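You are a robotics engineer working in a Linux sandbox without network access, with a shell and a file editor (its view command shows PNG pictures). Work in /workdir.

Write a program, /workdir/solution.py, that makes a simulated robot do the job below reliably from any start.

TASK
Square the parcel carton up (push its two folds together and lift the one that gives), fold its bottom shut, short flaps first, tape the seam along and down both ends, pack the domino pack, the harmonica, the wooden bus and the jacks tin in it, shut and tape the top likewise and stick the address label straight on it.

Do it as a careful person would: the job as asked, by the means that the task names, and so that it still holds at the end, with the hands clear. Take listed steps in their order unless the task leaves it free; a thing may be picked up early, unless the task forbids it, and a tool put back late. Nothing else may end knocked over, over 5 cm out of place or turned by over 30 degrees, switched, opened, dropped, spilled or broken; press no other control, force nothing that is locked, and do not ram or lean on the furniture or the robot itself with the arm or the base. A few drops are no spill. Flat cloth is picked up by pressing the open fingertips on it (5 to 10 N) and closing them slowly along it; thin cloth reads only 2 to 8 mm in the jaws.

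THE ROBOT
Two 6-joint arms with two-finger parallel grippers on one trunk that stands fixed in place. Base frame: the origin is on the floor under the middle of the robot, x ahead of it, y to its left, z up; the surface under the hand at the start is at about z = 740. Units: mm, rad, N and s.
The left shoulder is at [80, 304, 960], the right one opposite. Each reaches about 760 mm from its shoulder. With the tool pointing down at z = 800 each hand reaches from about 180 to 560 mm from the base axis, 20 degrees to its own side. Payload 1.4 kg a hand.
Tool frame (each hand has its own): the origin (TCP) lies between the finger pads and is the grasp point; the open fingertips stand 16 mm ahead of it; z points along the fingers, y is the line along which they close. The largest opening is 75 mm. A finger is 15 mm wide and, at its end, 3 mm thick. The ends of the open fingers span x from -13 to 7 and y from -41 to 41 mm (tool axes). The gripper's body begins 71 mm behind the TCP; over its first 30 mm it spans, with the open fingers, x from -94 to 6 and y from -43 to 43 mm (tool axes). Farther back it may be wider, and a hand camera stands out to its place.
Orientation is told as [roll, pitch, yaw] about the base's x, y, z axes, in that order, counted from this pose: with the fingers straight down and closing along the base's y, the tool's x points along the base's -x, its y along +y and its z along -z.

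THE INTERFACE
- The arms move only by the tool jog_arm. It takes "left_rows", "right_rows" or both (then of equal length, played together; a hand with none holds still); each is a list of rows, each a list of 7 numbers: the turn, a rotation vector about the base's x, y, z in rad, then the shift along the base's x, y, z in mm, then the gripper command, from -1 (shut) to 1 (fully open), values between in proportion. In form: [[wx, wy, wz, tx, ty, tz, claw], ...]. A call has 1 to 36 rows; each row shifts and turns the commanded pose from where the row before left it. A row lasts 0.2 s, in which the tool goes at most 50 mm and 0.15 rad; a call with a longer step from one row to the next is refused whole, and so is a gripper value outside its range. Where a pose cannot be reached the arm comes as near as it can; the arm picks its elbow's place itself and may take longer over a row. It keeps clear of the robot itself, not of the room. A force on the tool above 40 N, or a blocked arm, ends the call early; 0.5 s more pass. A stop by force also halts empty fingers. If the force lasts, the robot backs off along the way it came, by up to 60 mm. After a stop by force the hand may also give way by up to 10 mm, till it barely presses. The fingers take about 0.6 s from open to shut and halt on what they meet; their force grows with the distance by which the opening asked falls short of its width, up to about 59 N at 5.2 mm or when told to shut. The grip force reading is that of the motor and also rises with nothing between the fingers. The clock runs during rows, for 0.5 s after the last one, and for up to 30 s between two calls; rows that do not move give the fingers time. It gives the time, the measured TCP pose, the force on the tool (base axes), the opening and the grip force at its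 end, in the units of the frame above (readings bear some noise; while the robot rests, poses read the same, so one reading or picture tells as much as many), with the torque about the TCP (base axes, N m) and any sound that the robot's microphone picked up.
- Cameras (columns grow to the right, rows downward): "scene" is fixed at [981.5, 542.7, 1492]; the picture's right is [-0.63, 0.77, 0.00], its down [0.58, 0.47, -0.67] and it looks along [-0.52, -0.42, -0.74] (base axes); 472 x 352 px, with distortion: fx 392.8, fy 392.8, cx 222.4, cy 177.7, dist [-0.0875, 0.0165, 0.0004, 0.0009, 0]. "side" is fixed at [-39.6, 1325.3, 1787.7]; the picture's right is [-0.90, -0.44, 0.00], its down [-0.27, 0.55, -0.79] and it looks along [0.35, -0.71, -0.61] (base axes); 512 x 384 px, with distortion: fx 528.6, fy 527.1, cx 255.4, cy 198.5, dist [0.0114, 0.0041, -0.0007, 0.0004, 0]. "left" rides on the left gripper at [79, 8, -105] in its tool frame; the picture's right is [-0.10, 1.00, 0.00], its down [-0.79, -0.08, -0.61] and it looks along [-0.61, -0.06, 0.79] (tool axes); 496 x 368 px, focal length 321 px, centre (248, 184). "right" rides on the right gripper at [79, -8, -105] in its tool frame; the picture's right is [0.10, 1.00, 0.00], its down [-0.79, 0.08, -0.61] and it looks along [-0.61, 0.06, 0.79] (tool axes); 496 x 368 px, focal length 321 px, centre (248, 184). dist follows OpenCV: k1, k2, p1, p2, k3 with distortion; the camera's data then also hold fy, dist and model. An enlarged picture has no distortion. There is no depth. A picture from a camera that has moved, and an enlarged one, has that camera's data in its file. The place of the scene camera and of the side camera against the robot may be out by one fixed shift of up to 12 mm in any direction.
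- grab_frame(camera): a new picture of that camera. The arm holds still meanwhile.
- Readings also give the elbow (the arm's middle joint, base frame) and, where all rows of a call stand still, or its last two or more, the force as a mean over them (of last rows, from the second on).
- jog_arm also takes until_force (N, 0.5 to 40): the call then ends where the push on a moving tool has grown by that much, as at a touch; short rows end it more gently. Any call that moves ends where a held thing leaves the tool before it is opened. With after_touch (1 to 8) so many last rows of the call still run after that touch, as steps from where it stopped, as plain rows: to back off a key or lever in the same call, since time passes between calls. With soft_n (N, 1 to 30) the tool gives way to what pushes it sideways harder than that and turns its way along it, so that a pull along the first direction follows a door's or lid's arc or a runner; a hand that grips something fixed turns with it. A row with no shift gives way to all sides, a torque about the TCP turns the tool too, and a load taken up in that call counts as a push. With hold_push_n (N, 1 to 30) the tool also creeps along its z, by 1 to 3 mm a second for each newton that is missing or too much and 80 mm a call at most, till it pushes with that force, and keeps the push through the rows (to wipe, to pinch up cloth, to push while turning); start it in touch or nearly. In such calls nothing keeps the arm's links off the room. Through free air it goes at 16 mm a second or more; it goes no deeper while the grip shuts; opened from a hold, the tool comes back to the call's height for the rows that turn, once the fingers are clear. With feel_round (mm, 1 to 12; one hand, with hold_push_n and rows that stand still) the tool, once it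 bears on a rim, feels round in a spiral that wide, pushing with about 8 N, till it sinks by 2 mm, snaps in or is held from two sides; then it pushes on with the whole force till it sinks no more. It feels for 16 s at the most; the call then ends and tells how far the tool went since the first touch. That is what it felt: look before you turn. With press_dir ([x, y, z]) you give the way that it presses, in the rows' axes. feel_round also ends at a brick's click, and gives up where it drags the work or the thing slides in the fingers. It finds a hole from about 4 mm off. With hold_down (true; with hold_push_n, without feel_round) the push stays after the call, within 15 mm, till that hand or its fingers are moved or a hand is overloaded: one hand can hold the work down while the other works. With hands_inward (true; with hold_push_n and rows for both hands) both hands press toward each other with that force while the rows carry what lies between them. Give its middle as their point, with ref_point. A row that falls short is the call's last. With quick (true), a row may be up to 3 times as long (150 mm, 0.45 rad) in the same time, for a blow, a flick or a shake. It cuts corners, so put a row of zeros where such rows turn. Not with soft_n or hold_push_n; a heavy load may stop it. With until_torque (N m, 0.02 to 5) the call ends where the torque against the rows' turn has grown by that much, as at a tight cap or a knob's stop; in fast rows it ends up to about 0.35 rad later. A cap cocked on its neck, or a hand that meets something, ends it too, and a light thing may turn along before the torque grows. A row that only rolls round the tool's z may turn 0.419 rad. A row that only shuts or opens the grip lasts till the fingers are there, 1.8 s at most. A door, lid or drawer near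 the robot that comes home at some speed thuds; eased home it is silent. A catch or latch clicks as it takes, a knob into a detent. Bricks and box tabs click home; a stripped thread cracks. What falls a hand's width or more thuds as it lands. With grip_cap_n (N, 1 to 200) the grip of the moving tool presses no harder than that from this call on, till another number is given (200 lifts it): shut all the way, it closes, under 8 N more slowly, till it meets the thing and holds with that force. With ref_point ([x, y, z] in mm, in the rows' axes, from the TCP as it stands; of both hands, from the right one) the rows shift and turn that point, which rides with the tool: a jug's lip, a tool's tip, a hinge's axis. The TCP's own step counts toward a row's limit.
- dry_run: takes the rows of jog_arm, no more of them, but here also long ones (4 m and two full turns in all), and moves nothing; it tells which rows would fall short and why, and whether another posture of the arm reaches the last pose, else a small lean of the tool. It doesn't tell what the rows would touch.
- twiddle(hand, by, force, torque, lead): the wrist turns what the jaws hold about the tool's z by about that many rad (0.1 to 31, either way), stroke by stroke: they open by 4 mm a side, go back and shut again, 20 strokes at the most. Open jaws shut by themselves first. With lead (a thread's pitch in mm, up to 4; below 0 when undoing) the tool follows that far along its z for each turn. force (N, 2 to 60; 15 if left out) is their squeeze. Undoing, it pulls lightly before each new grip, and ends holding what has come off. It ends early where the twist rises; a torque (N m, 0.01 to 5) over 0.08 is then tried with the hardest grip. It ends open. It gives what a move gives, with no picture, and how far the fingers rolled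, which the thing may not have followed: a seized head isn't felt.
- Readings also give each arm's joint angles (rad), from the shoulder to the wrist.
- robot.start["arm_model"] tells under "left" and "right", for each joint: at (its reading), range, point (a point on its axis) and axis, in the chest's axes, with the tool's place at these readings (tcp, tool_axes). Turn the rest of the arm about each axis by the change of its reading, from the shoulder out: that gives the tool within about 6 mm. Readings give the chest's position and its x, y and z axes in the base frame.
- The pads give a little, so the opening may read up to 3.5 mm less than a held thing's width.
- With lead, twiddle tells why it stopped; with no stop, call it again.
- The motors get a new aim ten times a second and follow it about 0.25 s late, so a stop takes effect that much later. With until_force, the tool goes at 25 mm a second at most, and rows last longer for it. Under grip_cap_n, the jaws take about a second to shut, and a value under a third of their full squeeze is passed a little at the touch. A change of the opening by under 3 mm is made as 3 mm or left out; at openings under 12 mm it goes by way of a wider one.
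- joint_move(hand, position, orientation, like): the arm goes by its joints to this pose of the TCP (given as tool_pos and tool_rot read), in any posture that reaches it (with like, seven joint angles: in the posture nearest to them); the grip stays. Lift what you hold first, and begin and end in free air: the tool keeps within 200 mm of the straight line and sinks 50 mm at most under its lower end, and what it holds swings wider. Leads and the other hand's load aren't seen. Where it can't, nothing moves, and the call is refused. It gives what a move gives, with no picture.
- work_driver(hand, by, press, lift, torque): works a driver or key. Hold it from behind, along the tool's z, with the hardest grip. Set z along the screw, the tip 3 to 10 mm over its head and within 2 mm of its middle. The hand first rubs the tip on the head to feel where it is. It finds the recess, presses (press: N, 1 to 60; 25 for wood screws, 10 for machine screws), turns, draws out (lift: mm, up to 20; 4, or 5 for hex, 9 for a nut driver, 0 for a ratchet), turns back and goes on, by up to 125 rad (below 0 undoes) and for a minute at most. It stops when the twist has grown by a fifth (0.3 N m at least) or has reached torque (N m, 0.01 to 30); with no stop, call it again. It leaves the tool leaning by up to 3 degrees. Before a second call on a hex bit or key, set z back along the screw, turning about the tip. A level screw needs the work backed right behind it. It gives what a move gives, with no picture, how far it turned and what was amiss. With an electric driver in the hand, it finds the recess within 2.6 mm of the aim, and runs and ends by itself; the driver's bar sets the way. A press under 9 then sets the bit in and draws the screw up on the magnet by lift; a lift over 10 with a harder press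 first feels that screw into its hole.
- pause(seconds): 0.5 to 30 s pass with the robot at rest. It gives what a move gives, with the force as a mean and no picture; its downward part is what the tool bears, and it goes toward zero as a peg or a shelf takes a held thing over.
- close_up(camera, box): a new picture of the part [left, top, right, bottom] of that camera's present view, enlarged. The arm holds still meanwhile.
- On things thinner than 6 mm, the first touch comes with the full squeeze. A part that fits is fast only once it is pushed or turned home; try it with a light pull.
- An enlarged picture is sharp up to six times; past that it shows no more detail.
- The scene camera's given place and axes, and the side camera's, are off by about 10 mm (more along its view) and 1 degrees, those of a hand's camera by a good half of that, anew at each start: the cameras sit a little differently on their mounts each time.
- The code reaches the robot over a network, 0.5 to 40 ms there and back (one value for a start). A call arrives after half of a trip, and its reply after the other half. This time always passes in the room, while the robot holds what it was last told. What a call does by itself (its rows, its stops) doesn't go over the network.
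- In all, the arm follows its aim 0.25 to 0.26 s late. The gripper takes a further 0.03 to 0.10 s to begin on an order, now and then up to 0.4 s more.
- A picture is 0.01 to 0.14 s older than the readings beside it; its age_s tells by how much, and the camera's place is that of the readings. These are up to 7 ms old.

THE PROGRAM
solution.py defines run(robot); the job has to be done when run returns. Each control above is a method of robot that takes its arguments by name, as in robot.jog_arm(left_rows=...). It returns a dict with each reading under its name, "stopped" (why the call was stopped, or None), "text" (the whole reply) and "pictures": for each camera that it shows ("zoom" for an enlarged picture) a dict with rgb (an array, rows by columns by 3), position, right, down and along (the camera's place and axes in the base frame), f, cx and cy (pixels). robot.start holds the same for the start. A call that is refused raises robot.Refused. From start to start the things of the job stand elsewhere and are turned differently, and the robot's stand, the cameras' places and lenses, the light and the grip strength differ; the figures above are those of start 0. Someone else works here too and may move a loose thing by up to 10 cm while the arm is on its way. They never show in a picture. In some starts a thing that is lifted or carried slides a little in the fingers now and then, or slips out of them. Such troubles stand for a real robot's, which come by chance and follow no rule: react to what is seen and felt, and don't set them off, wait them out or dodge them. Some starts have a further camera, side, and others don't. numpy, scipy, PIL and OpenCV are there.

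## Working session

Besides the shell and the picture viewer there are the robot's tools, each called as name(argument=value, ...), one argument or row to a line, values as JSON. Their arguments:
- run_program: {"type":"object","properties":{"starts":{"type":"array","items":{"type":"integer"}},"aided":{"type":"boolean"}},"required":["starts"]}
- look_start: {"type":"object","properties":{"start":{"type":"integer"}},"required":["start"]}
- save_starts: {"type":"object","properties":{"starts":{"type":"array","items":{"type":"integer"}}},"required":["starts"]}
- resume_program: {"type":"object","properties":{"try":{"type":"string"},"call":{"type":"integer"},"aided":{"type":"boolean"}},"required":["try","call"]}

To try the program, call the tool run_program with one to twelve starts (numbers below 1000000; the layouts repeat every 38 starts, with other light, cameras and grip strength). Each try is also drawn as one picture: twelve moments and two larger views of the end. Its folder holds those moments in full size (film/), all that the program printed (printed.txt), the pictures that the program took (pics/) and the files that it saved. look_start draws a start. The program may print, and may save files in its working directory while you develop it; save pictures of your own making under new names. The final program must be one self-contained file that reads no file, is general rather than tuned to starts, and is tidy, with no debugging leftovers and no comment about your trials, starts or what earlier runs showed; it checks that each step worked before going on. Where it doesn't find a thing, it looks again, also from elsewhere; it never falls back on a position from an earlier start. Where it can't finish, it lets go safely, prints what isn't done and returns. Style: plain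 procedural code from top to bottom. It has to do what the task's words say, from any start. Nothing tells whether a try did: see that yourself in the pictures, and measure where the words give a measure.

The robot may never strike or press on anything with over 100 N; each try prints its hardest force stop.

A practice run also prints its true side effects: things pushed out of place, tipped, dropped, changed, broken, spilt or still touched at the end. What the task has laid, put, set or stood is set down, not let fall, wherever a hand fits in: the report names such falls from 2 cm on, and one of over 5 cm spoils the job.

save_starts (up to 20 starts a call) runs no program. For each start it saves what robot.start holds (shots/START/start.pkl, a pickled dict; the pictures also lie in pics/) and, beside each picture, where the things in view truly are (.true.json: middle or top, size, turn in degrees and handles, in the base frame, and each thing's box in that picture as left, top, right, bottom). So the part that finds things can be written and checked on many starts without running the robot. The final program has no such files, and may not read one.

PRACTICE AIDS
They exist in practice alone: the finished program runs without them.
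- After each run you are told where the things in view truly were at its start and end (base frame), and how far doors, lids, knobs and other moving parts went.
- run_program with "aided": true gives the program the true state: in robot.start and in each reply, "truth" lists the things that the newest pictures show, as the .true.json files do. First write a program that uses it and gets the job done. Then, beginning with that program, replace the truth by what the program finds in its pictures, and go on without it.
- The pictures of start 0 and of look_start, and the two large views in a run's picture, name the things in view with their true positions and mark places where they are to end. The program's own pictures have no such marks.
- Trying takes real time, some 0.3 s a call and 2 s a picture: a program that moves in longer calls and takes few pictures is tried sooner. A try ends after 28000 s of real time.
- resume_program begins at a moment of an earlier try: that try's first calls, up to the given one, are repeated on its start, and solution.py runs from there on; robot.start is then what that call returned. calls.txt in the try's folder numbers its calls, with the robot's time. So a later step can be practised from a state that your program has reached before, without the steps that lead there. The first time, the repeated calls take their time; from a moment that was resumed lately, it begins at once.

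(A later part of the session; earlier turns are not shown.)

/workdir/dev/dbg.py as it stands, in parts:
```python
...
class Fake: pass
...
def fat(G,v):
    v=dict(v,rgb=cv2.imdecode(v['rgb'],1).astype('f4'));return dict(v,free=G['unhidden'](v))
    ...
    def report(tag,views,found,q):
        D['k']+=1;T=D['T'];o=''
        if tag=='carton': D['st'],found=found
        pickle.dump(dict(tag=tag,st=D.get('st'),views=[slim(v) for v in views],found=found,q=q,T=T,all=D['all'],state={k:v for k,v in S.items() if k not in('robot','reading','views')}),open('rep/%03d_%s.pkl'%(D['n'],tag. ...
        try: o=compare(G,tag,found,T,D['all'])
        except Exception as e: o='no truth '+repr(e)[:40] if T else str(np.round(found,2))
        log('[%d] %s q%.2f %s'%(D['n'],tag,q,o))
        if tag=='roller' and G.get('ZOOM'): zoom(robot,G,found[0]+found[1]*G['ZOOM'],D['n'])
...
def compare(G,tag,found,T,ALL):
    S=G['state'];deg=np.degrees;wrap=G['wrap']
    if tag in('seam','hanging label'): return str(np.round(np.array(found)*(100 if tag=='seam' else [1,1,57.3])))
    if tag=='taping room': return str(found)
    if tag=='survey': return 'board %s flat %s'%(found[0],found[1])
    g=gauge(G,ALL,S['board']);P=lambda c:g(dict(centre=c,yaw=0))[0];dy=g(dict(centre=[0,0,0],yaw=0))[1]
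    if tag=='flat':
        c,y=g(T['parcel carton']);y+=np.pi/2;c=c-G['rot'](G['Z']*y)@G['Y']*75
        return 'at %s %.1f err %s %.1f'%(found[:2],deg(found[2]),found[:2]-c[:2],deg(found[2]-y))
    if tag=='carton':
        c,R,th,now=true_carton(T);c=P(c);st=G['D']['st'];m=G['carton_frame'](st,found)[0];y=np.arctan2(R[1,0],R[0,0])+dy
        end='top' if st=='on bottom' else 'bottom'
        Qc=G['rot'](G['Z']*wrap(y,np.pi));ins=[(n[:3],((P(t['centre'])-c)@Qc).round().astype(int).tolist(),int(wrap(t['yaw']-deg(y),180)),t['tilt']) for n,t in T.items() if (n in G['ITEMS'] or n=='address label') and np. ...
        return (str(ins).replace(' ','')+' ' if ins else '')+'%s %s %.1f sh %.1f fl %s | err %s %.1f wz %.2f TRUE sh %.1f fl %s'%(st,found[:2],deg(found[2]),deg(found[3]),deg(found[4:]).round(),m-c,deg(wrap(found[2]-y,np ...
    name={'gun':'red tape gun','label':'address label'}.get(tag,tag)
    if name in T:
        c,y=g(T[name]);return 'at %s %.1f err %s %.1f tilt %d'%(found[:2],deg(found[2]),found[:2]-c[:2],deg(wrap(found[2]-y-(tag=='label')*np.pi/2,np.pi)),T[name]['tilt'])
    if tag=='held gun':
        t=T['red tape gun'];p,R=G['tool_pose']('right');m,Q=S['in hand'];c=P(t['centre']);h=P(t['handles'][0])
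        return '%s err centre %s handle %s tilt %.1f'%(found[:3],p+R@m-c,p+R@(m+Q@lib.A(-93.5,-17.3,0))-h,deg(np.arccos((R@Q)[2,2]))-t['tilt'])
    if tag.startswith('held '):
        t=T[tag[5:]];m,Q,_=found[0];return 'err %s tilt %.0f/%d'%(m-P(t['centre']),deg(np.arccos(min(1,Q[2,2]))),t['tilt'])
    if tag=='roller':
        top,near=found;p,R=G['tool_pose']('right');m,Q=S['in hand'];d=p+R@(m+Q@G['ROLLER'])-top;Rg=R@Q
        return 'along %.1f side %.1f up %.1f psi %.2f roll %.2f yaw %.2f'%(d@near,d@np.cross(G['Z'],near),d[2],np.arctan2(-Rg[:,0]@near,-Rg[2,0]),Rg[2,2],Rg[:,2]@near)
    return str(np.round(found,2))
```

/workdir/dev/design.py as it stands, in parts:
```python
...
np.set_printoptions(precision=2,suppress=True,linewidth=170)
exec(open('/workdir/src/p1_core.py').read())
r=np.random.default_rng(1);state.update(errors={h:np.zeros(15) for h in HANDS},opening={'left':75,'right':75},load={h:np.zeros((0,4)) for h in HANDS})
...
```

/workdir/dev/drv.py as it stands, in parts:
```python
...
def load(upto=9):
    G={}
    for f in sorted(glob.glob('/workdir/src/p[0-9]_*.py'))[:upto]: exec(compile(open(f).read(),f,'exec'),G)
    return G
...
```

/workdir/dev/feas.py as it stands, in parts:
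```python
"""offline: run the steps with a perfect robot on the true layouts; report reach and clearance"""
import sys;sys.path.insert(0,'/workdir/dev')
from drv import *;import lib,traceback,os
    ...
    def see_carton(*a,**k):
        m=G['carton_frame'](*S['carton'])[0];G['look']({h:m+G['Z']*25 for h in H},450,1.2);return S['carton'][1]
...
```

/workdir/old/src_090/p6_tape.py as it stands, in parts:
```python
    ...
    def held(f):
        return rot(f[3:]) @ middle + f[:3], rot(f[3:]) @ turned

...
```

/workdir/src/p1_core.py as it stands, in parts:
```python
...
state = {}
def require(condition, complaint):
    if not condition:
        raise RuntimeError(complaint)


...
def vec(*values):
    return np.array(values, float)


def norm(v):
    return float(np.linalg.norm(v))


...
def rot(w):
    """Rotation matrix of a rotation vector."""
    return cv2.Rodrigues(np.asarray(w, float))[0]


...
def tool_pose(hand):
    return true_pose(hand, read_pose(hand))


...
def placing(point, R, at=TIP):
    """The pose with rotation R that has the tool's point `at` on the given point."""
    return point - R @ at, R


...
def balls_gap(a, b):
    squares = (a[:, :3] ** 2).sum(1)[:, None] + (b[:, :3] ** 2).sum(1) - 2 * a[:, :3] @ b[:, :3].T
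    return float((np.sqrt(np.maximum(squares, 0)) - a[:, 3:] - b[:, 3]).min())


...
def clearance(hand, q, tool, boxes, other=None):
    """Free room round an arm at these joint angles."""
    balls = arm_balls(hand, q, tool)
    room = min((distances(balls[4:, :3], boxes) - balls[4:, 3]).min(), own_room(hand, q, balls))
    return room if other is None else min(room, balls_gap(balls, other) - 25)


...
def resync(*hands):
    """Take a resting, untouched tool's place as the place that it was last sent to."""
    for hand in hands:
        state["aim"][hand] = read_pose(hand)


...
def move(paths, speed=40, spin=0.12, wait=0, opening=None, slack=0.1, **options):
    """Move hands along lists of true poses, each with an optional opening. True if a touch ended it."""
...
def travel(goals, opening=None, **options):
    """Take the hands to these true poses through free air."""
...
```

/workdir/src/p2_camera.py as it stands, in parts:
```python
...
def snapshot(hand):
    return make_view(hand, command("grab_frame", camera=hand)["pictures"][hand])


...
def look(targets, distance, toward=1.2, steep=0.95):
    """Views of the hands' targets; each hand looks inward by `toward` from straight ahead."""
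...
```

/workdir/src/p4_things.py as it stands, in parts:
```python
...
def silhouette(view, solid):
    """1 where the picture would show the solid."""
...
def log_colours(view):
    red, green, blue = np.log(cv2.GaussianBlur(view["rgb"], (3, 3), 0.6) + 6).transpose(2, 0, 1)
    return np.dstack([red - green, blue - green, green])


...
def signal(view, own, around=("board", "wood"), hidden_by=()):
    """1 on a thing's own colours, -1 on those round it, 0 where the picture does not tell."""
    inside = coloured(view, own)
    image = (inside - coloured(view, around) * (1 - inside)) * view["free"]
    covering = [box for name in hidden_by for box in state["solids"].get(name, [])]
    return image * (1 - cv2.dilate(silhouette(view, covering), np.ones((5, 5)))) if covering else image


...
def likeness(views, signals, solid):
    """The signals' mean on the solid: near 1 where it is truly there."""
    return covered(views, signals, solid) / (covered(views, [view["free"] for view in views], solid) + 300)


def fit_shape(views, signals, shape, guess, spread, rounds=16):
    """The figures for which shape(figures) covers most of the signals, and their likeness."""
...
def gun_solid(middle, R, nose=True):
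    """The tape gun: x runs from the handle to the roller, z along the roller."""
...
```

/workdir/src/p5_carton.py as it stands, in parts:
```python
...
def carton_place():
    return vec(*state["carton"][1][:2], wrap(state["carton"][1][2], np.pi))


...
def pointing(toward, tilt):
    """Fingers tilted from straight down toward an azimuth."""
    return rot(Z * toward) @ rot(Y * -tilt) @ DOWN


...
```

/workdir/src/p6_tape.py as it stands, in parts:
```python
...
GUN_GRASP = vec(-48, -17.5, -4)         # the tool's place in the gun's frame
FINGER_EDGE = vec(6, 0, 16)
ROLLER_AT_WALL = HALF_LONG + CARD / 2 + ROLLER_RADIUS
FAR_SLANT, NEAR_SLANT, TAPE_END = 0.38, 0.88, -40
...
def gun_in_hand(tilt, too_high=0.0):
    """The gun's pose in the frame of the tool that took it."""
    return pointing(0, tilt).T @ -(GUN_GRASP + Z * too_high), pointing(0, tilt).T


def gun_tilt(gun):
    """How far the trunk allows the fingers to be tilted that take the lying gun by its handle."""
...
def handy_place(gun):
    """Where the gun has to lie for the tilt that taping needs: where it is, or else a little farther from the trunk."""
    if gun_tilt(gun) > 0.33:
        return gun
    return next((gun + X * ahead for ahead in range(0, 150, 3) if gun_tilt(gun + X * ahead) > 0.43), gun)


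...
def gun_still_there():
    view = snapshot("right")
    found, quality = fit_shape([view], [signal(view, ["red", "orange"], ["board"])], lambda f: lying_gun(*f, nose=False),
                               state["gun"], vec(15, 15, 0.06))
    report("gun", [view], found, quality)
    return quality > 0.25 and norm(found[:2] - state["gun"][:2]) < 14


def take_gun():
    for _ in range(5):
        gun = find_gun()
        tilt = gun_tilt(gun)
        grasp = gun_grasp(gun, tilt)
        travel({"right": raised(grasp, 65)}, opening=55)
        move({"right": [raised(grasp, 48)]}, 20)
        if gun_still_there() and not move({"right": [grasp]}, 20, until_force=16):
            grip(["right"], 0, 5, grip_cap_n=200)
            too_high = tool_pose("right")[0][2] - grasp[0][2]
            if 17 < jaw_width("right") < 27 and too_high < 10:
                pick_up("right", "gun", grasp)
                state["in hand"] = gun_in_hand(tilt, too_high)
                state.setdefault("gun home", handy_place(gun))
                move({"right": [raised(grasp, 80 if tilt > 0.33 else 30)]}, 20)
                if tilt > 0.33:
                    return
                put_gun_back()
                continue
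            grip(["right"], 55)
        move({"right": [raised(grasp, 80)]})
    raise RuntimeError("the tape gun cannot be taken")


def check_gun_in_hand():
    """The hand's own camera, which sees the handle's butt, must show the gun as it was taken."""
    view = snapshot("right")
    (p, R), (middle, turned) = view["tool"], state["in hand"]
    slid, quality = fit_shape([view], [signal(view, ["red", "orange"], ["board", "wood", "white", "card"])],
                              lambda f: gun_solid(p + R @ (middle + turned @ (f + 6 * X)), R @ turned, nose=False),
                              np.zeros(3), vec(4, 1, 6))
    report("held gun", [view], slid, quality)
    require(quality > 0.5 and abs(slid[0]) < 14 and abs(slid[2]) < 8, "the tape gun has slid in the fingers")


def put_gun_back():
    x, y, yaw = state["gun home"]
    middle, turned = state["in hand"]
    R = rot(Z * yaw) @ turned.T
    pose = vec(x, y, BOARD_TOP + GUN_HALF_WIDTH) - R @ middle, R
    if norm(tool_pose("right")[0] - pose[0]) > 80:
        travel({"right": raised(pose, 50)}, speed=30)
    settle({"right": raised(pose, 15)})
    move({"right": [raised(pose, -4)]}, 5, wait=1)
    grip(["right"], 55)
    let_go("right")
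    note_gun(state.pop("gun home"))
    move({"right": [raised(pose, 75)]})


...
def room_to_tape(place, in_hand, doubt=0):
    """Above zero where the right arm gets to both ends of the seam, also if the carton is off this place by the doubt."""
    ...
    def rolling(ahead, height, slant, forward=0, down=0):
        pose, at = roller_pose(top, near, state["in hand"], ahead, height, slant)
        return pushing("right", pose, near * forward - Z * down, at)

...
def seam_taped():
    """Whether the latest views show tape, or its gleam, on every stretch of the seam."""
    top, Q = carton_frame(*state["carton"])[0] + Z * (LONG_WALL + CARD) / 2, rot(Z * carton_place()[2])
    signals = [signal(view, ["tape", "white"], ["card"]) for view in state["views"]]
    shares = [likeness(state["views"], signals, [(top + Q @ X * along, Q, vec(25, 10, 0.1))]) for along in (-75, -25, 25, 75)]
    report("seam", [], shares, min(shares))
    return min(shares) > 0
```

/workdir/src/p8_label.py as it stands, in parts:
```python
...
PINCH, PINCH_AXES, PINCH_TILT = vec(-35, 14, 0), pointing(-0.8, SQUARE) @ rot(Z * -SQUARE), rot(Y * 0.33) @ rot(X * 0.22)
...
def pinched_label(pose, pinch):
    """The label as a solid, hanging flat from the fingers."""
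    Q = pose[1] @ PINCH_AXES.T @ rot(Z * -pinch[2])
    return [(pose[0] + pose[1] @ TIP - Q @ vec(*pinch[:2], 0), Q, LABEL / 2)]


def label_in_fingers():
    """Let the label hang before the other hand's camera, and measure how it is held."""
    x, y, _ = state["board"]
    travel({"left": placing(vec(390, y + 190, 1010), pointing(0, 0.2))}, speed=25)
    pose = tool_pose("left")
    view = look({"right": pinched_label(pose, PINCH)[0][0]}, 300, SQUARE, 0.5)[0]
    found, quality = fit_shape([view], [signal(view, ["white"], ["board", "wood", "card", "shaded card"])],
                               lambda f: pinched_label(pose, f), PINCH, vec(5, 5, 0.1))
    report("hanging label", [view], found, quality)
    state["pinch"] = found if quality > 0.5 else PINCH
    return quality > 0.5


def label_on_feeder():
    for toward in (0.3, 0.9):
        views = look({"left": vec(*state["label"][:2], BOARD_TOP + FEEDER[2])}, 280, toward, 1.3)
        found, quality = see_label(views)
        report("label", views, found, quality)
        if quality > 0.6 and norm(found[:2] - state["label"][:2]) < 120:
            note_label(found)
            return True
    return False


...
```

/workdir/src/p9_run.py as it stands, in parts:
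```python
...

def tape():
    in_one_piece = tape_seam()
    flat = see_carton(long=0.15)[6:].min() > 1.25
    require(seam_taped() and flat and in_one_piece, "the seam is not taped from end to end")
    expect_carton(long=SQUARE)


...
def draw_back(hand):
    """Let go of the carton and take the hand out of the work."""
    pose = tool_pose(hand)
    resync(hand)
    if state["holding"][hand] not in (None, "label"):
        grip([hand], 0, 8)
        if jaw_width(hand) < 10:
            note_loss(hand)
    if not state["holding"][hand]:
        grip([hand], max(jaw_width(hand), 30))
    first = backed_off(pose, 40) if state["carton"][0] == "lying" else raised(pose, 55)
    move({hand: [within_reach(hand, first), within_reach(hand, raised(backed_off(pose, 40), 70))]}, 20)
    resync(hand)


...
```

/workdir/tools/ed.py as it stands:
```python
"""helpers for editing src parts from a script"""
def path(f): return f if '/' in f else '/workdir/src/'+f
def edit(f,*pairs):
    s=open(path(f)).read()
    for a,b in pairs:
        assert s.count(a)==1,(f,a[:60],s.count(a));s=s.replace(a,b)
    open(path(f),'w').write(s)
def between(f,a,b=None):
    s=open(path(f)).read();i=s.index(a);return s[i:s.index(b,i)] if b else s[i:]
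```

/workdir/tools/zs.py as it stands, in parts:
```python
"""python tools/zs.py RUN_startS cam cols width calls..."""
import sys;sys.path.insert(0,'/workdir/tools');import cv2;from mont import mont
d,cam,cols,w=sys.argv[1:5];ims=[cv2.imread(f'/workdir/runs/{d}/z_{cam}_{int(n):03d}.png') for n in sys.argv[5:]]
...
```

```bash
cd /workdir; cat > /tmp/e.py <<'E'
import sys;sys.path.insert(0,'/workdir/tools')
from ed import *
edit('p1_core.py',("min(room, balls_gap(balls, other) - 25)","min(room, 0.6 * balls_gap(balls, other) - 8)"))
edit('p9_run.py',
("""    flat = see_carton(long=0.15)[6:].min() > 1.25
    require(seam_taped() and flat and in_one_piece,""","""    see_carton(long=0.15)
    require(seam_taped() and in_one_piece,"""),
("""    pose = tool_pose(hand)
    resync(hand)
    if state["holding"]""","""    pose = tool_pose(hand)
    if state["holding"]"""),
("""def tape():
""","""def tape():
    in_hand = gun_in_hand(gun_tilt(handy_place(state["gun"])))
    require(room_to_tape(carton_place(), in_hand) > -12, "the ends of the seam are out of reach")
"""))
edit('p6_tape.py',
("""    return quality > 0.25 and norm(found[:2] - state["gun"][:2]) < 14""",
"""    along, across = np.abs((found - state["gun"]) @ rot(Z * found[2]))[:2]
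    return quality > 0.25 and along < 30 and across < 12"""),
(between('p6_tape.py','def check_gun_in_hand','def put_gun_back'),
'''def see_butt():
    """By how much, in the gun's axes, the hand's own camera shows the handle's butt off its place."""
    view = snapshot("right")
    (p, R), (middle, turned) = view["tool"], state["in hand"]
    off, quality = fit_shape([view], [signal(view, ["red", "orange"], ["board", "wood", "white", "card"])],
                             lambda f: gun_solid(p + R @ (middle + turned @ (f + 6 * X)), R @ turned, nose=False),
                             np.zeros(3), vec(4, 1, 6))
    report("held gun", [view], off, quality)
    require(quality > 0.5 and abs(off[0]) < 16, "the tape gun does not lie well in the fingers")
    return off


def follow_gun():
    """Note how the gun has slid along, or turned between, the fingers since it was taken."""
    slid, _, tipped = see_butt() - state["butt"]
    require(-8 < tipped < 15, "the tape gun has turned in the fingers")
    middle, turned = state["in hand"]
    turn = rot(turned @ Y * tipped / GRASP_TO_BUTT * (abs(tipped) > 1.5))
    state["in hand"] = turn @ (middle + turned @ X * slid * (abs(slid) > 3)), turn @ turned


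'''),
("""FINGER_EDGE =""","""GRASP_TO_BUTT = 105
FINGER_EDGE ="""),
("""                state.setdefault("gun home", handy_place(gun))
""","""                state.setdefault("gun home", handy_place(gun))
                state["butt"] = see_butt()
"""),
("""    check_gun_in_hand()
    move({"right": [rolling(-wall - 12, 0, 0.5), rolling(-wall - 12, TAPE_END, FAR_SLANT)]}, 20)
""","""    follow_gun()
    move({"right": [rolling(-wall - 12, 0, 0.5), rolling(-wall - 12, TAPE_END, FAR_SLANT)]}, 20)
    follow_gun()
"""),
(between('p6_tape.py','    signals = [signal(view, ["tape"'),
'''    shares = [max(likeness([view], [signal(view, ["tape", "white"], ["card"])], [(top + Q @ X * along, Q, vec(25, 10, 0.1))])
                  for view in state["views"]) for along in (-75, -25, 25, 75)]
    report("seam", [], shares, min(shares))
    return min(shares) > 0.1
'''))
edit('p8_label.py',
(between('p8_label.py','def label_in_fingers','def label_on_feeder'),
'''def sheet_signal(view, sheet):
    """1 on all that has the very colour of this sheet, its print included, and -1 elsewhere."""
    colours = log_colours(view)
    own = np.median(colours[silhouette(view, sheet) * view["free"] > 0.9], 0)
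    alike = (np.abs(colours - own) < vec(0.035, 0.035, 0.09)).all(2).astype(np.float32)
    for operation, size in ((cv2.MORPH_OPEN, 3), (cv2.MORPH_CLOSE, 13)):
        alike = cv2.morphologyEx(alike, operation, np.ones((size, size)))
    return (2 * alike - 1) * view["free"]


def label_in_fingers():
    """Let the label hang between the other hand's camera and the board, and measure how it is held."""
    travel({"left": placing(vec(390, state["board"][1] + 130, 975), pointing(0, 0.2))}, speed=25)
    pose, state["pinch"] = tool_pose("left"), PINCH
    expected = pinched_label(pose, PINCH)
    views = look({"right": expected[0][0]}, 300, 1.3, 0.85)
    signals = [sheet_signal(views[0], expected)]
    found, quality = fit_shape(views, signals, lambda f: pinched_label(pose, f), PINCH, vec(5, 5, 0.1))
    white = likeness(views, [signal(views[0], ["white"])], pinched_label(pose, found))
    report("hanging label", views, vec(*found, likeness(views, signals, expected), white), quality)
    if white > 0.5 and quality > likeness(views, signals, expected) + 0.12:
        state["pinch"] = found
    return white > 0.5


'''))
E
python3 /tmp/e.py; sed -i "s/np.array(found)\*(100 if tag=='seam' else \[1,1,57.3\])/np.array(found)*(100 if tag=='seam' else [1,1,57.3,100,100])/" dev/dbg.py; grep -n "check_gun_in_hand" dev/*.py tools/*.py; grep -n "PINCH" src/p8_label.py | head -5
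```

```text
dev/feas.py:65:    G.update(find_route=find_route,command=command,report=lambda *a:0,snapshot=lambda h:None,see_carton=see_carton,see_flat=see_flat,find_gun=find_gun,check_gun_in_hand=lambda:0)
7:PINCH, PINCH_AXES, PINCH_TILT = vec(-35, 14, 0), pointing(-0.8, SQUARE) @ rot(Z * -SQUARE), rot(Y * 0.33) @ rot(X * 0.22)
8:PINCH_BACK = -unit(level((PINCH_TILT @ PINCH_AXES)[:, 2]))
17:def at_label(middle, yaw, offset=(0, 0, 0), pinch=PINCH):
19:    return placing(middle + Q @ (vec(*pinch[:2], 1) + offset), Q @ rot(Z * pinch[2]) @ PINCH_TILT @ PINCH_AXES)
24:    Q = pose[1] @ PINCH_AXES.T @ rot(Z * -pinch[2])
```

```bash
cd /workdir; sed -i 's/check_gun_in_hand=lambda:0/see_butt=lambda:np.zeros(3)/' dev/feas.py; cat > /tmp/sm.py <<'E'
import sys;sys.path.insert(0,'/workdir/dev');sys.path.insert(0,'/workdir/tools')
from dbg import *
G=load();S=G['state'];out=[]
G['report']=lambda t,v,f,q:out.append(f)
for f in sorted(glob.glob('/workdir/runs/09*/rep/*_seam.pkl')):
    R=pickle.load(open(f,'rb'));C=pickle.load(open(f.replace('seam','carton'),'rb'));S.update(R['state']);S['views']=[fat(G,v) for v in C['views']]
    G['seam_taped']();print(f[14:33].replace('start','').replace('/rep/',':'),np.round(np.array(R['found'])*100).astype(int),np.round(np.array(out[-1])*100).astype(int),end=' | ')
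E
timeout 300 python3 /tmp/sm.py; sed -n 200,400p src/p5_carton.py
```

```text
091_45:166 [-77 -20  44  77] [-61  19  63  64] | 091_45:218 [-76 -21  48  77] [-60  20  63  64] | 091_45:270 [-76 -21  46  77] [-60  17  63  64] | 091_46:181 [77 17 68 77] [66 64 62 66] | 091_72:256 [78 22 63 78] [66 65 62 65] | 092_45:176 [-68 -61 -28   0] [0 0 0 0] | 093_40:217 [78 15 63 78] [65 64 62 65] | 093_40:426 [75 14 67 77] [66 64 62 66] | 093_40:478 [73 17 68 77] [66 65 63 65] | 093_45:166 [77 33 44 77] [64 64 62 65] | 093_45:377 [78 19 62 77] [66 65 64 63] | 093_45:428 [77 17 62 77] [64 65 63 63] | 093_46:183 [-61  15  66  77] [-45  64  62  66] | 093_46:235 [74 17 70 77] [67 64 62 65] | 093_46:435 [66 20 75 77] [66 65 62 65] | 093_50:179 [78 26 53 77] [68 66 63 65] | 093_50:402 [78 20 60 78] [67 65 63 66] | 093_67:175 [ 6 12 56 76] [54 58 57 66] | 093_67:378 [70 20 63 77] [67 65 63 65] | 093_71:165 [78 62 22 77] [65 64 63 63] | 093_71:382 [79 61 27 77] [69 66 63 65] | 093_71:432 [79 58 32 77] [68 66 63 64] | 093_72:201 [78 25 58 77] [66 64 62 65] | 093_72:253 [78 22 63 77] [66 64 63 65] | 

def room_to_raise(flat):
    """The free room round both hands and the carton while its fold is raised."""
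    boxes = obstacles(("table", "carton"))
    tube = as_balls(flat_solid(*flat) + carton_solid("lying", raised_tube(flat, np.radians(124))), (np.zeros(3), np.eye(3)))
    return min(room_for("left", pin_pose(flat, -12, 0), boxes, 0), distances(tube[:, :3], boxes).min(),
               room_for("right", shovel_pose(flat, -8, 0), boxes, FULL_OPENING),
               room_for("right", shovel_pose(flat, 28, 55, 0.4), boxes, FULL_OPENING), 100 * (0.32 - abs(flat[2] + 0.08)))


def lift_fold():
    """Hold the lower layer down by its free rim, and raise the fold that gives well past upright."""
    flat, radius, finger = flat_place(), 147, LOWER_FINGER
    Q = rot(Z * flat[2])

    def pin(forward, height):
        return pin_pose(flat, forward, height)

    def shovel(inward, height):
        return shovel_pose(flat, inward, height)

    def lifting(angle):
        r = radius - 17 * min(angle, 0.7) - np.interp(angle, (1.2, 1.6), (0, 5))
        force = Q @ (1.5 * (angle < 1.5) * vec(0, np.cos(angle), -np.sin(angle)) + vec(0, np.sin(angle), np.cos(angle)))
        return pushing("right", shovel_pose(flat, 14 + radius - r * np.cos(angle), 1.5 + r * np.sin(angle), angle), force, finger)

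    state["opening"].update(left=0, right=FULL_OPENING)
    travel({"left": pin(-12, 35), "right": shovel(-8, 35)})
    pin_floor = press_down({"left": pin(-12, 0)}, 4)["left"]
    shovel_floor = 4 + press_down({"right": shovel(-8, 4)}, 2.5, finger)["right"]
    settle({"left": pin(-12, pin_floor + 6.5)}, 6)
    move({"left": [pin(8, pin_floor + 6.5), pin(8, pin_floor + 2)]}, 5)
    move({"left": [pushing("left", tool_pose("left"), Q @ vec(3, 0, -15))]}, 10)
    move({"right": [shovel(-8, shovel_floor + 1), shovel(14, shovel_floor + 1)]}, 5)
    sweep = [lifting(angle) for angle in np.radians([*range(10, 121, 10), 124])]
    move({"right": sweep}, 12)
    command("pause", seconds=8)
    move({"right": sweep[-2:5:-1]}, 12)
    shift("right", Q @ vec(0, -50, 10), 15)
    shift("right", Q @ vec(0, -40, 70))
    p, R = tool_pose("left")
    move({"left": [(p + Q @ vec(-4, 0, 15), R), (p + Q @ vec(-30, 0, 100), R), (p + Q @ vec(-35, 30, 190), R)]}, 25)
    state["carton"] = "lying", raised_tube(flat, 1.25)
    expect_carton()


def stand_up():
    """Take the lying tube by its upper long flap and stand it on its other end."""
    stance, figures = state["carton"]
    shear, yaw, goal, last_yaw = figures[3], figures[2] - SQUARE, work_place(SQUARE)[:2], -0.25
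    hinge = walls(stance, figures)[2][0] - heading(yaw) * LONG_WALL / 2

    def holding(hinge, yaw, slope, free):
        frame = rot(Z * yaw) @ rot(Y * slope)
        fingers = vec(np.cos(0.7), np.sin(0.7), 0)
        return hinge - frame @ vec(free, 10, 0), frame @ axes(cross(-Z, fingers), -Z, fingers)

    def tipped(angle, lift):
        tall, deep = SHORT + CARD, LONG_WALL + FLAP
        out = tall * np.sin(angle) - deep * np.cos(angle) - HALF_SHORT
        height = (tall * np.sin(shear) + CARD / 2) * np.cos(angle) + deep * np.sin(angle) + lift
        return holding(vec(*goal, BOARD_TOP) + rot(Z * last_yaw) @ vec(out, -HALF_SHORT * np.cos(shear), height),
                       last_yaw, min(angle + 0.15, SQUARE), 60)

    p, R = holding(hinge, yaw, 0.6, 52)
    ahead, left = heading(yaw), heading(yaw + SQUARE)
    p = vec(*p[:2], hinge[2] + 6) - 6 * ahead
    park("left")
    travel({"right": (p - 50 * ahead - 40 * left + 50 * Z, R)}, opening=56)
    move({"right": [(p - 35 * ahead - 20 * left, R), (p, R)]}, 25)
    move({"right": [(p + Z * 5, R, 37), (p + Z * 15, R, 19), (p + Z * 35, R, 0), (p + Z * 60, R),
                    (p + Z * 90 - 10 * ahead, R)]}, wait=1, grip_cap_n=200)
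    if jaw_width("right") > 1:
        move({"right": [tipped(*step) for step in ((0.75, 15), (0.95, 12), (1.15, 2), (1.3, -1), (1.45, -3), (1.57, -5))]},
             25, 0.1, wait=1)
        expect_carton("on flaps", goal, last_yaw + SQUARE)
    grip(["right"], 45)
    p, R = tool_pose("right")
    move({"right": [within_reach("right", (p - 55 * R[:, 2], R))]})


def true_up(beyond, back):
    """Hold the standing tube by its short flaps, shear it beyond square so that its creases set, and bring it back."""
    stance, (x, y, yaw, shear) = state["carton"][0], state["carton"][1][:4]
    yaw, goal = wrap(yaw - SQUARE, np.pi) + SQUARE, work_place(SQUARE)[:2]
    rim = carton_frame(*state["carton"])[0][2] + SHORT_WALL / 2 + FLAP

    def pose(hand, place, yaw, shear, height):
        spot = vec(*place, rim + height) + SIDE[hand] * HALF_LONG * heading(yaw)
        return within_reach(hand, (spot, pointing(yaw + shear - np.pi, 0.55)), 0.03)

    travel({hand: pose(hand, (x, y), yaw, shear, 40) for hand in HANDS}, opening=45)
    move(both(pose, ((x, y), yaw, shear, -15)), 20)
    grip(HANDS, 0, 5, grip_cap_n=200)
    if min(map(jaw_width, HANDS)) > 1:
        move(both(pose, *[(goal, 1.36 - 0.3 * (a - SQUARE), a, -13) for a in np.linspace(SQUARE, beyond, 4)]), 15, 0.08)
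        command("pause", seconds=8)
        move(both(pose, *[(goal, SQUARE - 0.55 * (a - SQUARE), a, -14) for a in np.linspace(beyond, back, 4)]), 15, 0.08)
        expect_carton(stance, goal, SQUARE, SQUARE)
    grip(HANDS, 45, 5)
    move({hand: [within_reach(hand, raised(tool_pose(hand), 55))] for hand in HANDS})


def turn_carton(place):
    """Slide and turn the standing carton, held by an upright long flap with the right hand."""
    goal, last_yaw = place[:2], place[2]
    middle, yaw = carton_frame(*state["carton"])[0], wrap(state["carton"][1][2] - 0.8, np.pi) + 0.8

    def pose(share, back=0, lift=0):
        along = heading(yaw + (last_yaw - yaw) * share)
        spot = middle + vec(*(goal - middle[:2]) * share, LONG_WALL / 2 + 60 + lift) + HALF_SHORT * cross(along, Z)
        fingers = along * np.sin(0.7) - Z * np.cos(0.7)
        return within_reach("right", (spot - back * fingers, axes(cross(cross(Z, along), fingers), cross(Z, along), fingers)), 0.03)

    park("left")
    travel({"right": pose(0, 60, 15)}, opening=42)
    move({"right": [pose(0)]}, 25)
    grip(["right"], 0, grip_cap_n=200)
    if jaw_width("right") > 1:
        move({"right": [pose(share, lift=1) for share in np.linspace(0, 1, 6)]}, 20, 0.1)
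        expect_carton(place=goal, yaw=last_yaw)
    grip(["right"], 42)
    p, R = tool_pose("right")
    move({"right": [within_reach("right", (p - 60 * R[:, 2], R))]})


def fold_short_flaps(farthest):
    """Fold both short flaps at once, so far past flat that they spring back no higher than flat."""
    hinge = hinges("short")

    def pose(hand, degrees, force=0, radius=52, gap=0):
        fold, face = np.radians(degrees), flap_face(hinge[hand], np.radians(degrees))
        lean = np.interp(degrees, (0, 45, 90, 120, 150), (1.05, 0.9, 0.72, 0.6, 0.42))
        R = (rot(face * -SIDE[hand] * 0.3 * max(0, 1 - degrees / 60)) @ leaning_in(hand, hinge[hand][1], lean)
             @ rot(Z * -SIDE[hand] * SQUARE) @ DOWN)
        at = vec(np.interp(degrees, (55, 85), (-5, 6)), 0, 16)
        touching = placing(on_flap(hinge[hand], fold, radius, gap + CARD / 2), R, at)
        return within_reach(hand, touching) if gap else pushing(hand, touching, -force * face, at)

    travel({hand: pose(hand, 0, gap=30) for hand in HANDS}, opening=48)
    move(both(pose, *[(a, min(a / 4, 5)) for a in (5, *range(15, farthest - 5, 15), farthest)]), 10)
    command("pause", seconds=6)
    move(both(pose, (135,), (120,), (100,), (80,), (60,), (10, 0, 95, 20)), 15)
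    expect_carton(shear=SQUARE, short=SQUARE)


def fold_long_flap(hand):
    """Crease one long flap while the other hand braces the opposite wall."""
    hinge, other = hinges("long"), OTHER[hand]

    def pose(hand, degrees, radius, gap, lean):
        R = leaning_in(hand, hinge[hand][1], lean) @ rot(Y * -0.24) @ DOWN
        return within_reach(hand, placing(on_flap(hinge[hand], np.radians(degrees), radius, gap + 2.5), R))

    def folding(degrees, gap=0):
        lean = np.interp(degrees, (0, 20, 45, 90), (1.35, 1.25, 0.9, 0.55))
        return pose(hand, degrees, np.interp(degrees, (10, 50), (46, 52)), gap, lean)

    def bracing(gap):
        return pose(other, 0, -9, gap, 1.25)

    travel({each: pose(each, 0, 85, 30, 0.95) for each in HANDS}, opening=0)
    settle({hand: folding(0, 25), other: bracing(25)}, 30)
    move({hand: [folding(0, 3)], other: [bracing(-3)]}, 10)
    move({hand: [folding(a, -3) for a in (10, 20, 35, 50, 70, 85, 97)]}, 10)
    command("pause", seconds=6)
    move({hand: [folding(70), folding(45), folding(20, 25)], other: [bracing(gap) for gap in (10, 25, 25)]}, 15)
    state["carton"][1][4 + hinge[hand][2]] = 0.9
    expect_carton()


def turn_over():
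    """Lift the carton between two fingertips near one lower end, so that it swings round, and tip it on its bottom."""
    middle, along = carton_frame(*state["carton"])[:2]
    near, goal = -along * np.sign(along[0]), work_place(0)[:2]
    grasp, reach = middle + 30 * near - 58 * Z, vec(HALF_LONG + CARD / 2 + 30, LONG_WALL / 2 + CARD / 2 + 58)
    edge = vec(*goal, BOARD_TOP) + near * (HALF_LONG + CARD / 2)

    def pose(hand, point, gap=0, force=0):
        out = SIDE[hand] * cross(near, Z)
        R = leaning_in(hand, out, 0.78) @ rot(Y * -0.24) @ DOWN
        return pushing(hand, placing(point + out * (HALF_SHORT + CARD + gap), R), -force * out)

    def above_edge(angle, lift):
        return edge + (norm(reach) + lift) * (Z * np.cos(angle) - near * np.sin(angle))

    travel({hand: pose(hand, grasp + Z * 20, 30) for hand in HANDS}, opening=0)
    move(both(pose, (grasp, 20), (grasp, 3)), 15)
    move(both(pose, (grasp, 0, 5)), 4, wait=2)
    last = above_edge(np.arctan2(*reach), -2)
    for point in (vec(*grasp[:2], BOARD_TOP + norm(reach) + 15), above_edge(0.15, 15)):
        move(both(pose, (point, 0, 5)), 10, wait=3)
    move(both(pose, *[(above_edge(angle, -2), 0, 5) for angle in (0.2, 0.45, 0.7)], (last, 0, 5)), 8, wait=1)
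    move(both(pose, (last,)), 5)
    move(both(pose, (last, 30)), 15)
    expect_carton("on bottom", goal + 20 * near[:2], short=0, long=0)
```

```bash
cd /workdir; cat solution.py; cat src/p7_pack.py; cd dev; OMP_NUM_THREADS=1 timeout 400 python3 feas.py 12 14 2>&1 | tail -8 | cut -c1-200
```

```text
import sys;sys.path.insert(0,'/workdir/dev')
import dbg
def run(robot): dbg.main(robot)


# ---------------------------------------------------------------- packing
# The things go side by side into the middle of the carton, clear of the sweep of its short flaps.
# Each has its hand, its place across the carton, that hand's lean, and the height that it stands on.

PACKING = {"harmonica": ("left", -47, -0.3, 0), "wooden bus": ("right", 40, 0.3, 0),
           "domino pack": ("left", -4, -0.05, 0), "jacks tin": ("left", -4, -0.1, 28)}
CARTON_FLOOR = BOARD_TOP + 2 * CARD
OFF_MIDDLE = 8          # the fingers stand so far beyond the carton's middle when the hand fits its opening
SPARE = 23              # by so much the fingers open wider than a thing
SPOTS = {"left": ((-80, 370), (-110, 170), (30, 440), (0, 240), (-60, 0), (-170, 450), (100, 100)),
         "right": ((20, -420), (120, -400), (-110, -420), (-60, -200), (-60, 0), (100, -100))}


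def note_item(name, figures):
    state["items"][name], state["solids"][name] = figures, item_solid(name, *figures)


def find_items(hand, names, first=()):
    """Look down on one spot after another until these things are found."""
    views, missing = [], list(names)
    for spot in [*first, *(state["board"][:2] + spot for spot in SPOTS[hand])]:
        views += look({hand: vec(*spot, BOARD_TOP)}, 360, 0, 1.3)
        for name in list(missing):
            found, quality = see_item(name, views)
            report(name, views, found, quality)
            if quality > 0.5:
                note_item(name, found)
                missing.remove(name)
        if not missing:
            return
    raise RuntimeError("the " + " and the ".join(missing) + " cannot be found")


def item_grasp(name, figures, turn, lean, pitch):
    """The pose in which the fingers straddle a thing, a little off its middle unless it is round."""
    (middle, _, half), yaw, width = item_solid(name, *figures)[0], figures[2] + turn, ITEMS[name][0][1]
    height = max(middle[2] + half[2] - 14 - width / 2 * abs(lean), BOARD_TOP + 4 + (width + SPARE) / 2 * abs(lean))
    spot = vec(*middle[:2], height) + heading(yaw) * OFF_MIDDLE * (name != "jacks tin")
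    return placing(spot, rot(Z * yaw) @ rot(X * lean) @ pointing(0, pitch))


def room_at_item(name, pose, boxes):
    hand, width = PACKING[name][0], ITEMS[name][0][1]
    return min(room_for(hand, raised(pose, 8), boxes, width + SPARE), room_for(hand, raised(pose, 8), boxes, width - 10),
               room_for(hand, backed_off(pose, 60), boxes, width + SPARE))


def best_way(name, figures):
    """Turn, lean and pitch of the best grasp: one with room enough, and if possible upright."""
    boxes = obstacles([name])
    turns = np.arange(0, 2 * np.pi, np.pi / 8 if name == "jacks tin" else np.pi)
    _, width, height = ITEMS[name][0]
    leans = np.linspace(-1, 1, 5) * (height - 13) / (width + SPARE / 2)        # both fingers still bear on its sides
    ways = [(turn, lean, pitch) for turn in turns for lean in leans for pitch in (0, 0.25, -0.25, 0.5, 0.75)]

    def worth(way):
        room = room_at_item(name, item_grasp(name, figures, *way), boxes)
        return min(room, 12) + 4 * min(room - 4, 0) - 8 * abs(way[1]) - 28 * abs(way[2])

    return max(ways, key=worth)


def item_still_there(name):
    """Measure a thing anew from where its hand is, and seek it if it has gone."""
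    hand, before = PACKING[name][0], state["items"][name]
    view = snapshot(hand)
    found, quality = see_item(name, [view], before)
    report(name, [view], found, quality)
    if quality < 0.4:
        move({hand: [within_reach(hand, backed_off(tool_pose(hand), 30))]})
        find_items(hand, [name], [before[:2]])
        return False
    found[2] = before[2] + wrap(found[2] - before[2], np.pi) * (name != "jacks tin")
    note_item(name, found)
    return norm(found[:2] - before[:2]) < 15 and abs(found[2] - before[2]) < 0.2


def take_item(name):
    """Grasp a thing and lift it; returns the turn, lean and pitch of the grasp."""
    hand, width = PACKING[name][0], ITEMS[name][0][1]
    park(OTHER[hand])
    for _ in range(6):
        way = state["way"] = best_way(name, state["items"][name])
        p, R = item_grasp(name, state["items"][name], *way)
        hovers = within_reach(hand, (p + R @ vec(25, 0, -95), R)), backed_off((p, R), 60)
        hover = max(hovers, key=lambda pose: min(room_for(hand, pose, obstacles([name]), width + SPARE), 8))
        travel({hand: hover}, width + SPARE, skip=[name])
        if not item_still_there(name):
            continue
        settle({hand: backed_off(item_grasp(name, state["items"][name], *way), 40)}, 30)
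        if not item_still_there(name):
            continue
        grasp = item_grasp(name, state["items"][name], *way)
        if not move({hand: [backed_off(grasp, 28), grasp]}, 12, until_force=12):
            grip([hand], 0, 7, grip_cap_n=18)
            if 0.55 * width < jaw_width(hand) < width + 6:
                middle = (state["solids"][name][0][0] - grasp[0]) @ grasp[1]
                state["held"] = vec(middle[0], middle[2], way[2])
                pick_up(hand, name, grasp)
                move({hand: [backed_off(grasp, 60)]}, 20)
                return way
            grip([hand], width + SPARE)
        move({hand: [backed_off(grasp, 60)]})
    raise RuntimeError(f"the {name} cannot be taken")


def in_fingers(held):
    """Middle and axes of a held thing in the tool's frame, from its place along x and z and its pitch."""
    return vec(held[0], 0, held[1]), DOWN @ rot(Y * held[2])


def measure_held(name):
    view = snapshot(PACKING[name][0])
    p, R = view["tool"]
    found, quality = fit_shape([view], [signal(view, ITEMS[name][1], ["board", "wood", "card", "shaded card"])],
                               lambda f: item_shape(name, p + R @ in_fingers(f)[0], R @ in_fingers(f)[1], 2),
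                               state["held"], vec(6, 3, 0.1))
    report("held " + name, [view], item_shape(name, p + R @ in_fingers(found)[0], R @ in_fingers(found)[1]), quality)
    if quality > 0.45:
        state["held"] = found


def setting_down(name, held, spot, R):
    """The pose with rotation R that has the held thing over the spot, and its lowest corner at the spot's height."""
    middle, turned = in_fingers(held)
    return placing(spot + Z * (np.abs((R @ turned)[2]) @ ITEMS[name][0] / 2), R, middle)


def release(name, pose, gap):
    hand = PACKING[name][0]
    move({hand: [backed_off(pose, 45), pose]}, 12, wait=1)
    require(jaw_width(hand) > 10, f"the {name} has slipped from the fingers")
    grip([hand], min(jaw_width(hand) + gap, FULL_OPENING))
    let_go(hand)


def set_aside(name):
    """Lay the held thing on a free part of its hand's side of the board, where it can be taken upright."""
    hand, (x, y, _), boxes = PACKING[name][0], state["board"], obstacles()
    others = obstacles(["table"])

    def laying(place):
        return setting_down(name, state["held"], vec(*place[:2], BOARD_TOP + 1.5), item_grasp(name, place, 0, *state["way"][1:])[1])

    def worth(place):
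        balls = as_balls(item_solid(name, *place), (np.zeros(3), np.eye(3)))
        room = min((distances(balls[:, :3], others) - balls[:, 3]).min() / 2, SIDE[hand] * (balls[:, 1] - y).min() - 215,
                   room_at_item(name, item_grasp(name, place, 0, 0, 0), boxes))
        return min(room, room_at_item(name, laying(place), boxes)) if room > 0 else room

    place = max((vec(x + ahead, y + SIDE[hand] * aside, yaw) for ahead in range(-135, 136, 30)
                 for aside in range(240, 421, 30) for yaw in np.arange(-2, 2.1, 0.5)),
                key=lambda place: min(worth(place), 15) - 0.01 * abs(place[0] - 380))
    travel({hand: backed_off(laying(place), 60)})
    settle({hand: backed_off(laying(place), 45)})
    release(name, laying(place), 20)
    note_item(name, place)
    move({hand: [backed_off(laying(place), 45)]}, 20)


def in_carton(name, place, held):
    """The pose that has the held thing in its place in the carton, as nearly as the hand fits the opening."""
    _, across, lean, height = PACKING[name]
    Q, along = rot(Z * place[2]), np.clip(0, OFF_MIDDLE - held[0] - 4, OFF_MIDDLE - held[0] + 4)
    return setting_down(name, held, vec(*place[:2], CARTON_FLOOR + height + 2) + Q @ vec(along, across, 0), Q @ rot(X * lean) @ DOWN)


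def reach_to_pack(place):
    """The least margin to the joints' limits on the way into a carton that stands at this place."""
    return min(motor_joints(PACKING[name][0], backed_off(in_carton(name, place, vec(OFF_MIDDLE, 15, 0)), by))[1]
               for name in PACKING for by in (0, 45))


def packing_place():
    x, y, _ = state["board"]
    return max((vec(max(375, x - 128) + ahead, y + aside, yaw) for ahead in (0, 15, 30) for aside in range(-110, 101, 15)
                for yaw in np.arange(-0.2, 0.31, 0.1)), key=reach_to_pack)


def put_in(name):
    """Lower the held thing into the open carton and let go of it."""
    hand, place = PACKING[name][0], carton_place()
    above = within_reach(hand, backed_off(in_carton(name, place, state["held"]), 205 - PACKING[name][3]))
    travel({hand: above})
    measure_held(name)
    pose = in_carton(name, place, state["held"])
    entering = within_reach(hand, backed_off(pose, 105 - PACKING[name][3]), 0.05)
    settle({hand: entering}, 25)
    release(name, pose, 8)
    del state["items"][name]
    move({hand: [backed_off(pose, 45), entering, above]}, 22)

Traceback (most recent call last):
  File "/workdir/dev/feas.py", line 80, in <module>
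    for o in Pool(2).imap(go,[int(a) for a in sys.argv[1:]] or range(38)): print(o,flush=True)
             ~~~~~~~~~~~~^^^^^^^^^^^^^^^^^^^^^^^^^^^^^^^^^^^^^^^^^^^^^^^^
TypeError: 'NoneType' object is not subscriptable
```

```bash
cd /workdir; sed -n 55,80p dev/feas.py | cut -c1-260
```

```text
        w=bw(n,f);note('grasp',G['room_at_item'](n,G['item_grasp'](n,f,*w),G['obstacles']([n])),n[:4]);return w
    G['best_way']=best_way
    sa=G['set_aside']
    def set_aside(n): a=S['items'][n];w=S['way'];sa(n);W['aside %s %s %s>%s'%(n[:4],np.round(w,1),(a-S['board'])[:2].round(),((S['items'][n]-S['board'])*[1,1,10]).round())]=(-1,'')
    G['set_aside']=set_aside
    fr=G['find_route'];jl=G['joint_line']
    def find_route(*a):
        n=[0]
        def j(*b): n[0]+=1;return jl(*b)
        G['joint_line']=j;r=fr(*a);note('tries',-n[0]//3,'');return r
    G.update(find_route=find_route,command=command,report=lambda *a:0,snapshot=lambda h:None,see_carton=see_carton,see_flat=see_flat,find_gun=find_gun,see_butt=lambda:np.zeros(3))
    return G,S,W,T
def go(s,patch=None,last=99):
    G,S,W,T=setup(s);o=f"{s} {S['board'][:2].round()}";t=time.time()
    if patch: patch(G)
    for name,step in G['STEPS'][1:last]:
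        W.clear();S['width']=3;S['touch']=None
        try: step()
        except RuntimeError as e: o+=f'\n   FAIL {name}: {e} @{traceback.extract_tb(e.__traceback__)[2].name}';break
        bad=[f'{k} {v:.0f}{w}' for k,(v,w) in W.items() if v<dict(grasp=4,ik=3,gap=6,trunk=0,room=3,rows=0,tries=-100).get(k,0)]
        bad=[b for b in bad if 'aside' not in b or os.environ.get('ASIDE')]
        if bad: o+=f' | {name[-12:]}: '+' '.join(bad)
    return o
if __name__=='__main__':
    from multiprocessing import Pool
    for o in Pool(2).imap(go,[int(a) for a in sys.argv[1:]] or range(38)): print(o,flush=True)
```

```bash
cd /workdir; sed -i 's/see_butt=lambda:np.zeros(3))/see_butt=lambda:np.zeros(3),sheet_signal=lambda *a:0,signal=lambda *a,**k:0,fit_shape=lambda v,s,sh,g,*a:(g,1),likeness=lambda *a:1)/' dev/feas.py; grep -n "fit_shape\|likeness\|signal" dev/feas.py | cut -c1-200; cd dev; OMP_NUM_THREADS=1 timeout 500 python3 feas.py 12 14 3 5 2>&1 | tail -8 | cut -c1-300
cat > /workdir/dev/build.py <<'E'
"""concatenate the parts into one file without the report calls"""
import glob,re,ast,sys
s=''.join(open(f).read() for f in sorted(glob.glob('/workdir/src/p[0-9]_*.py')))
s=''.join(l for l in s.splitlines(True) if not re.match(r'\s*report\(',l))
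assert 'report(' not in s
s=re.sub(r'\n{4,}','\n\n\n',s).rstrip()+'\n'
t=ast.parse(s)
names=[n.id for n in ast.walk(t) if isinstance(n,ast.Name) and isinstance(n.ctx,ast.Load)]
for n in t.body:
    if isinstance(n,ast.FunctionDef):
        if n.name not in names and n.name!='run': print('unused function',n.name)
        st={m.id for m in ast.walk(n) if isinstance(m,ast.Name) and isinstance(m.ctx,ast.Store)}|{a.arg for a in n.args.args}
        ld={m.id for m in ast.walk(n) if isinstance(m,ast.Name) and isinstance(m.ctx,ast.Load)}
        if st-ld-{'_'}: print('unused in',n.name,st-ld-{'_'})
    elif isinstance(n,ast.Assign):
        for m in ast.walk(n.targets[0]):
            if isinstance(m,ast.Name) and m.id not in names: print('unused',m.id)
open(sys.argv[1] if len(sys.argv)>1 else '/workdir/built.py','w').write(s);print(len(s.splitlines()),'lines, longest',max(map(len,s.splitlines())))
E
python3 /workdir/dev/build.py
```

```text
52:    G.update(see_item=see_item,see_label=see_label,measure_held=lambda n:0,gun_still_there=lambda:1,seam_taped=lambda:1,print=lambda *a:0,signal=lambda *a:0,fit_shape=lambda v,s,sh,g,sp:(g,1))
65:    G.update(find_route=find_route,command=command,report=lambda *a:0,snapshot=lambda h:None,see_carton=see_carton,see_flat=see_flat,find_gun=find_gun,see_butt=lambda:np.zeros(3),sheet_signal=lambd
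12 [419.  79.] | the label on: tries -108
14 [351.  45.]
3 [506.  -6.]
5 [488.  37.] | s long flaps: room 1r:gun:travel_joints849.0 | the label on: tries -127
2120 lines, longest 135
```

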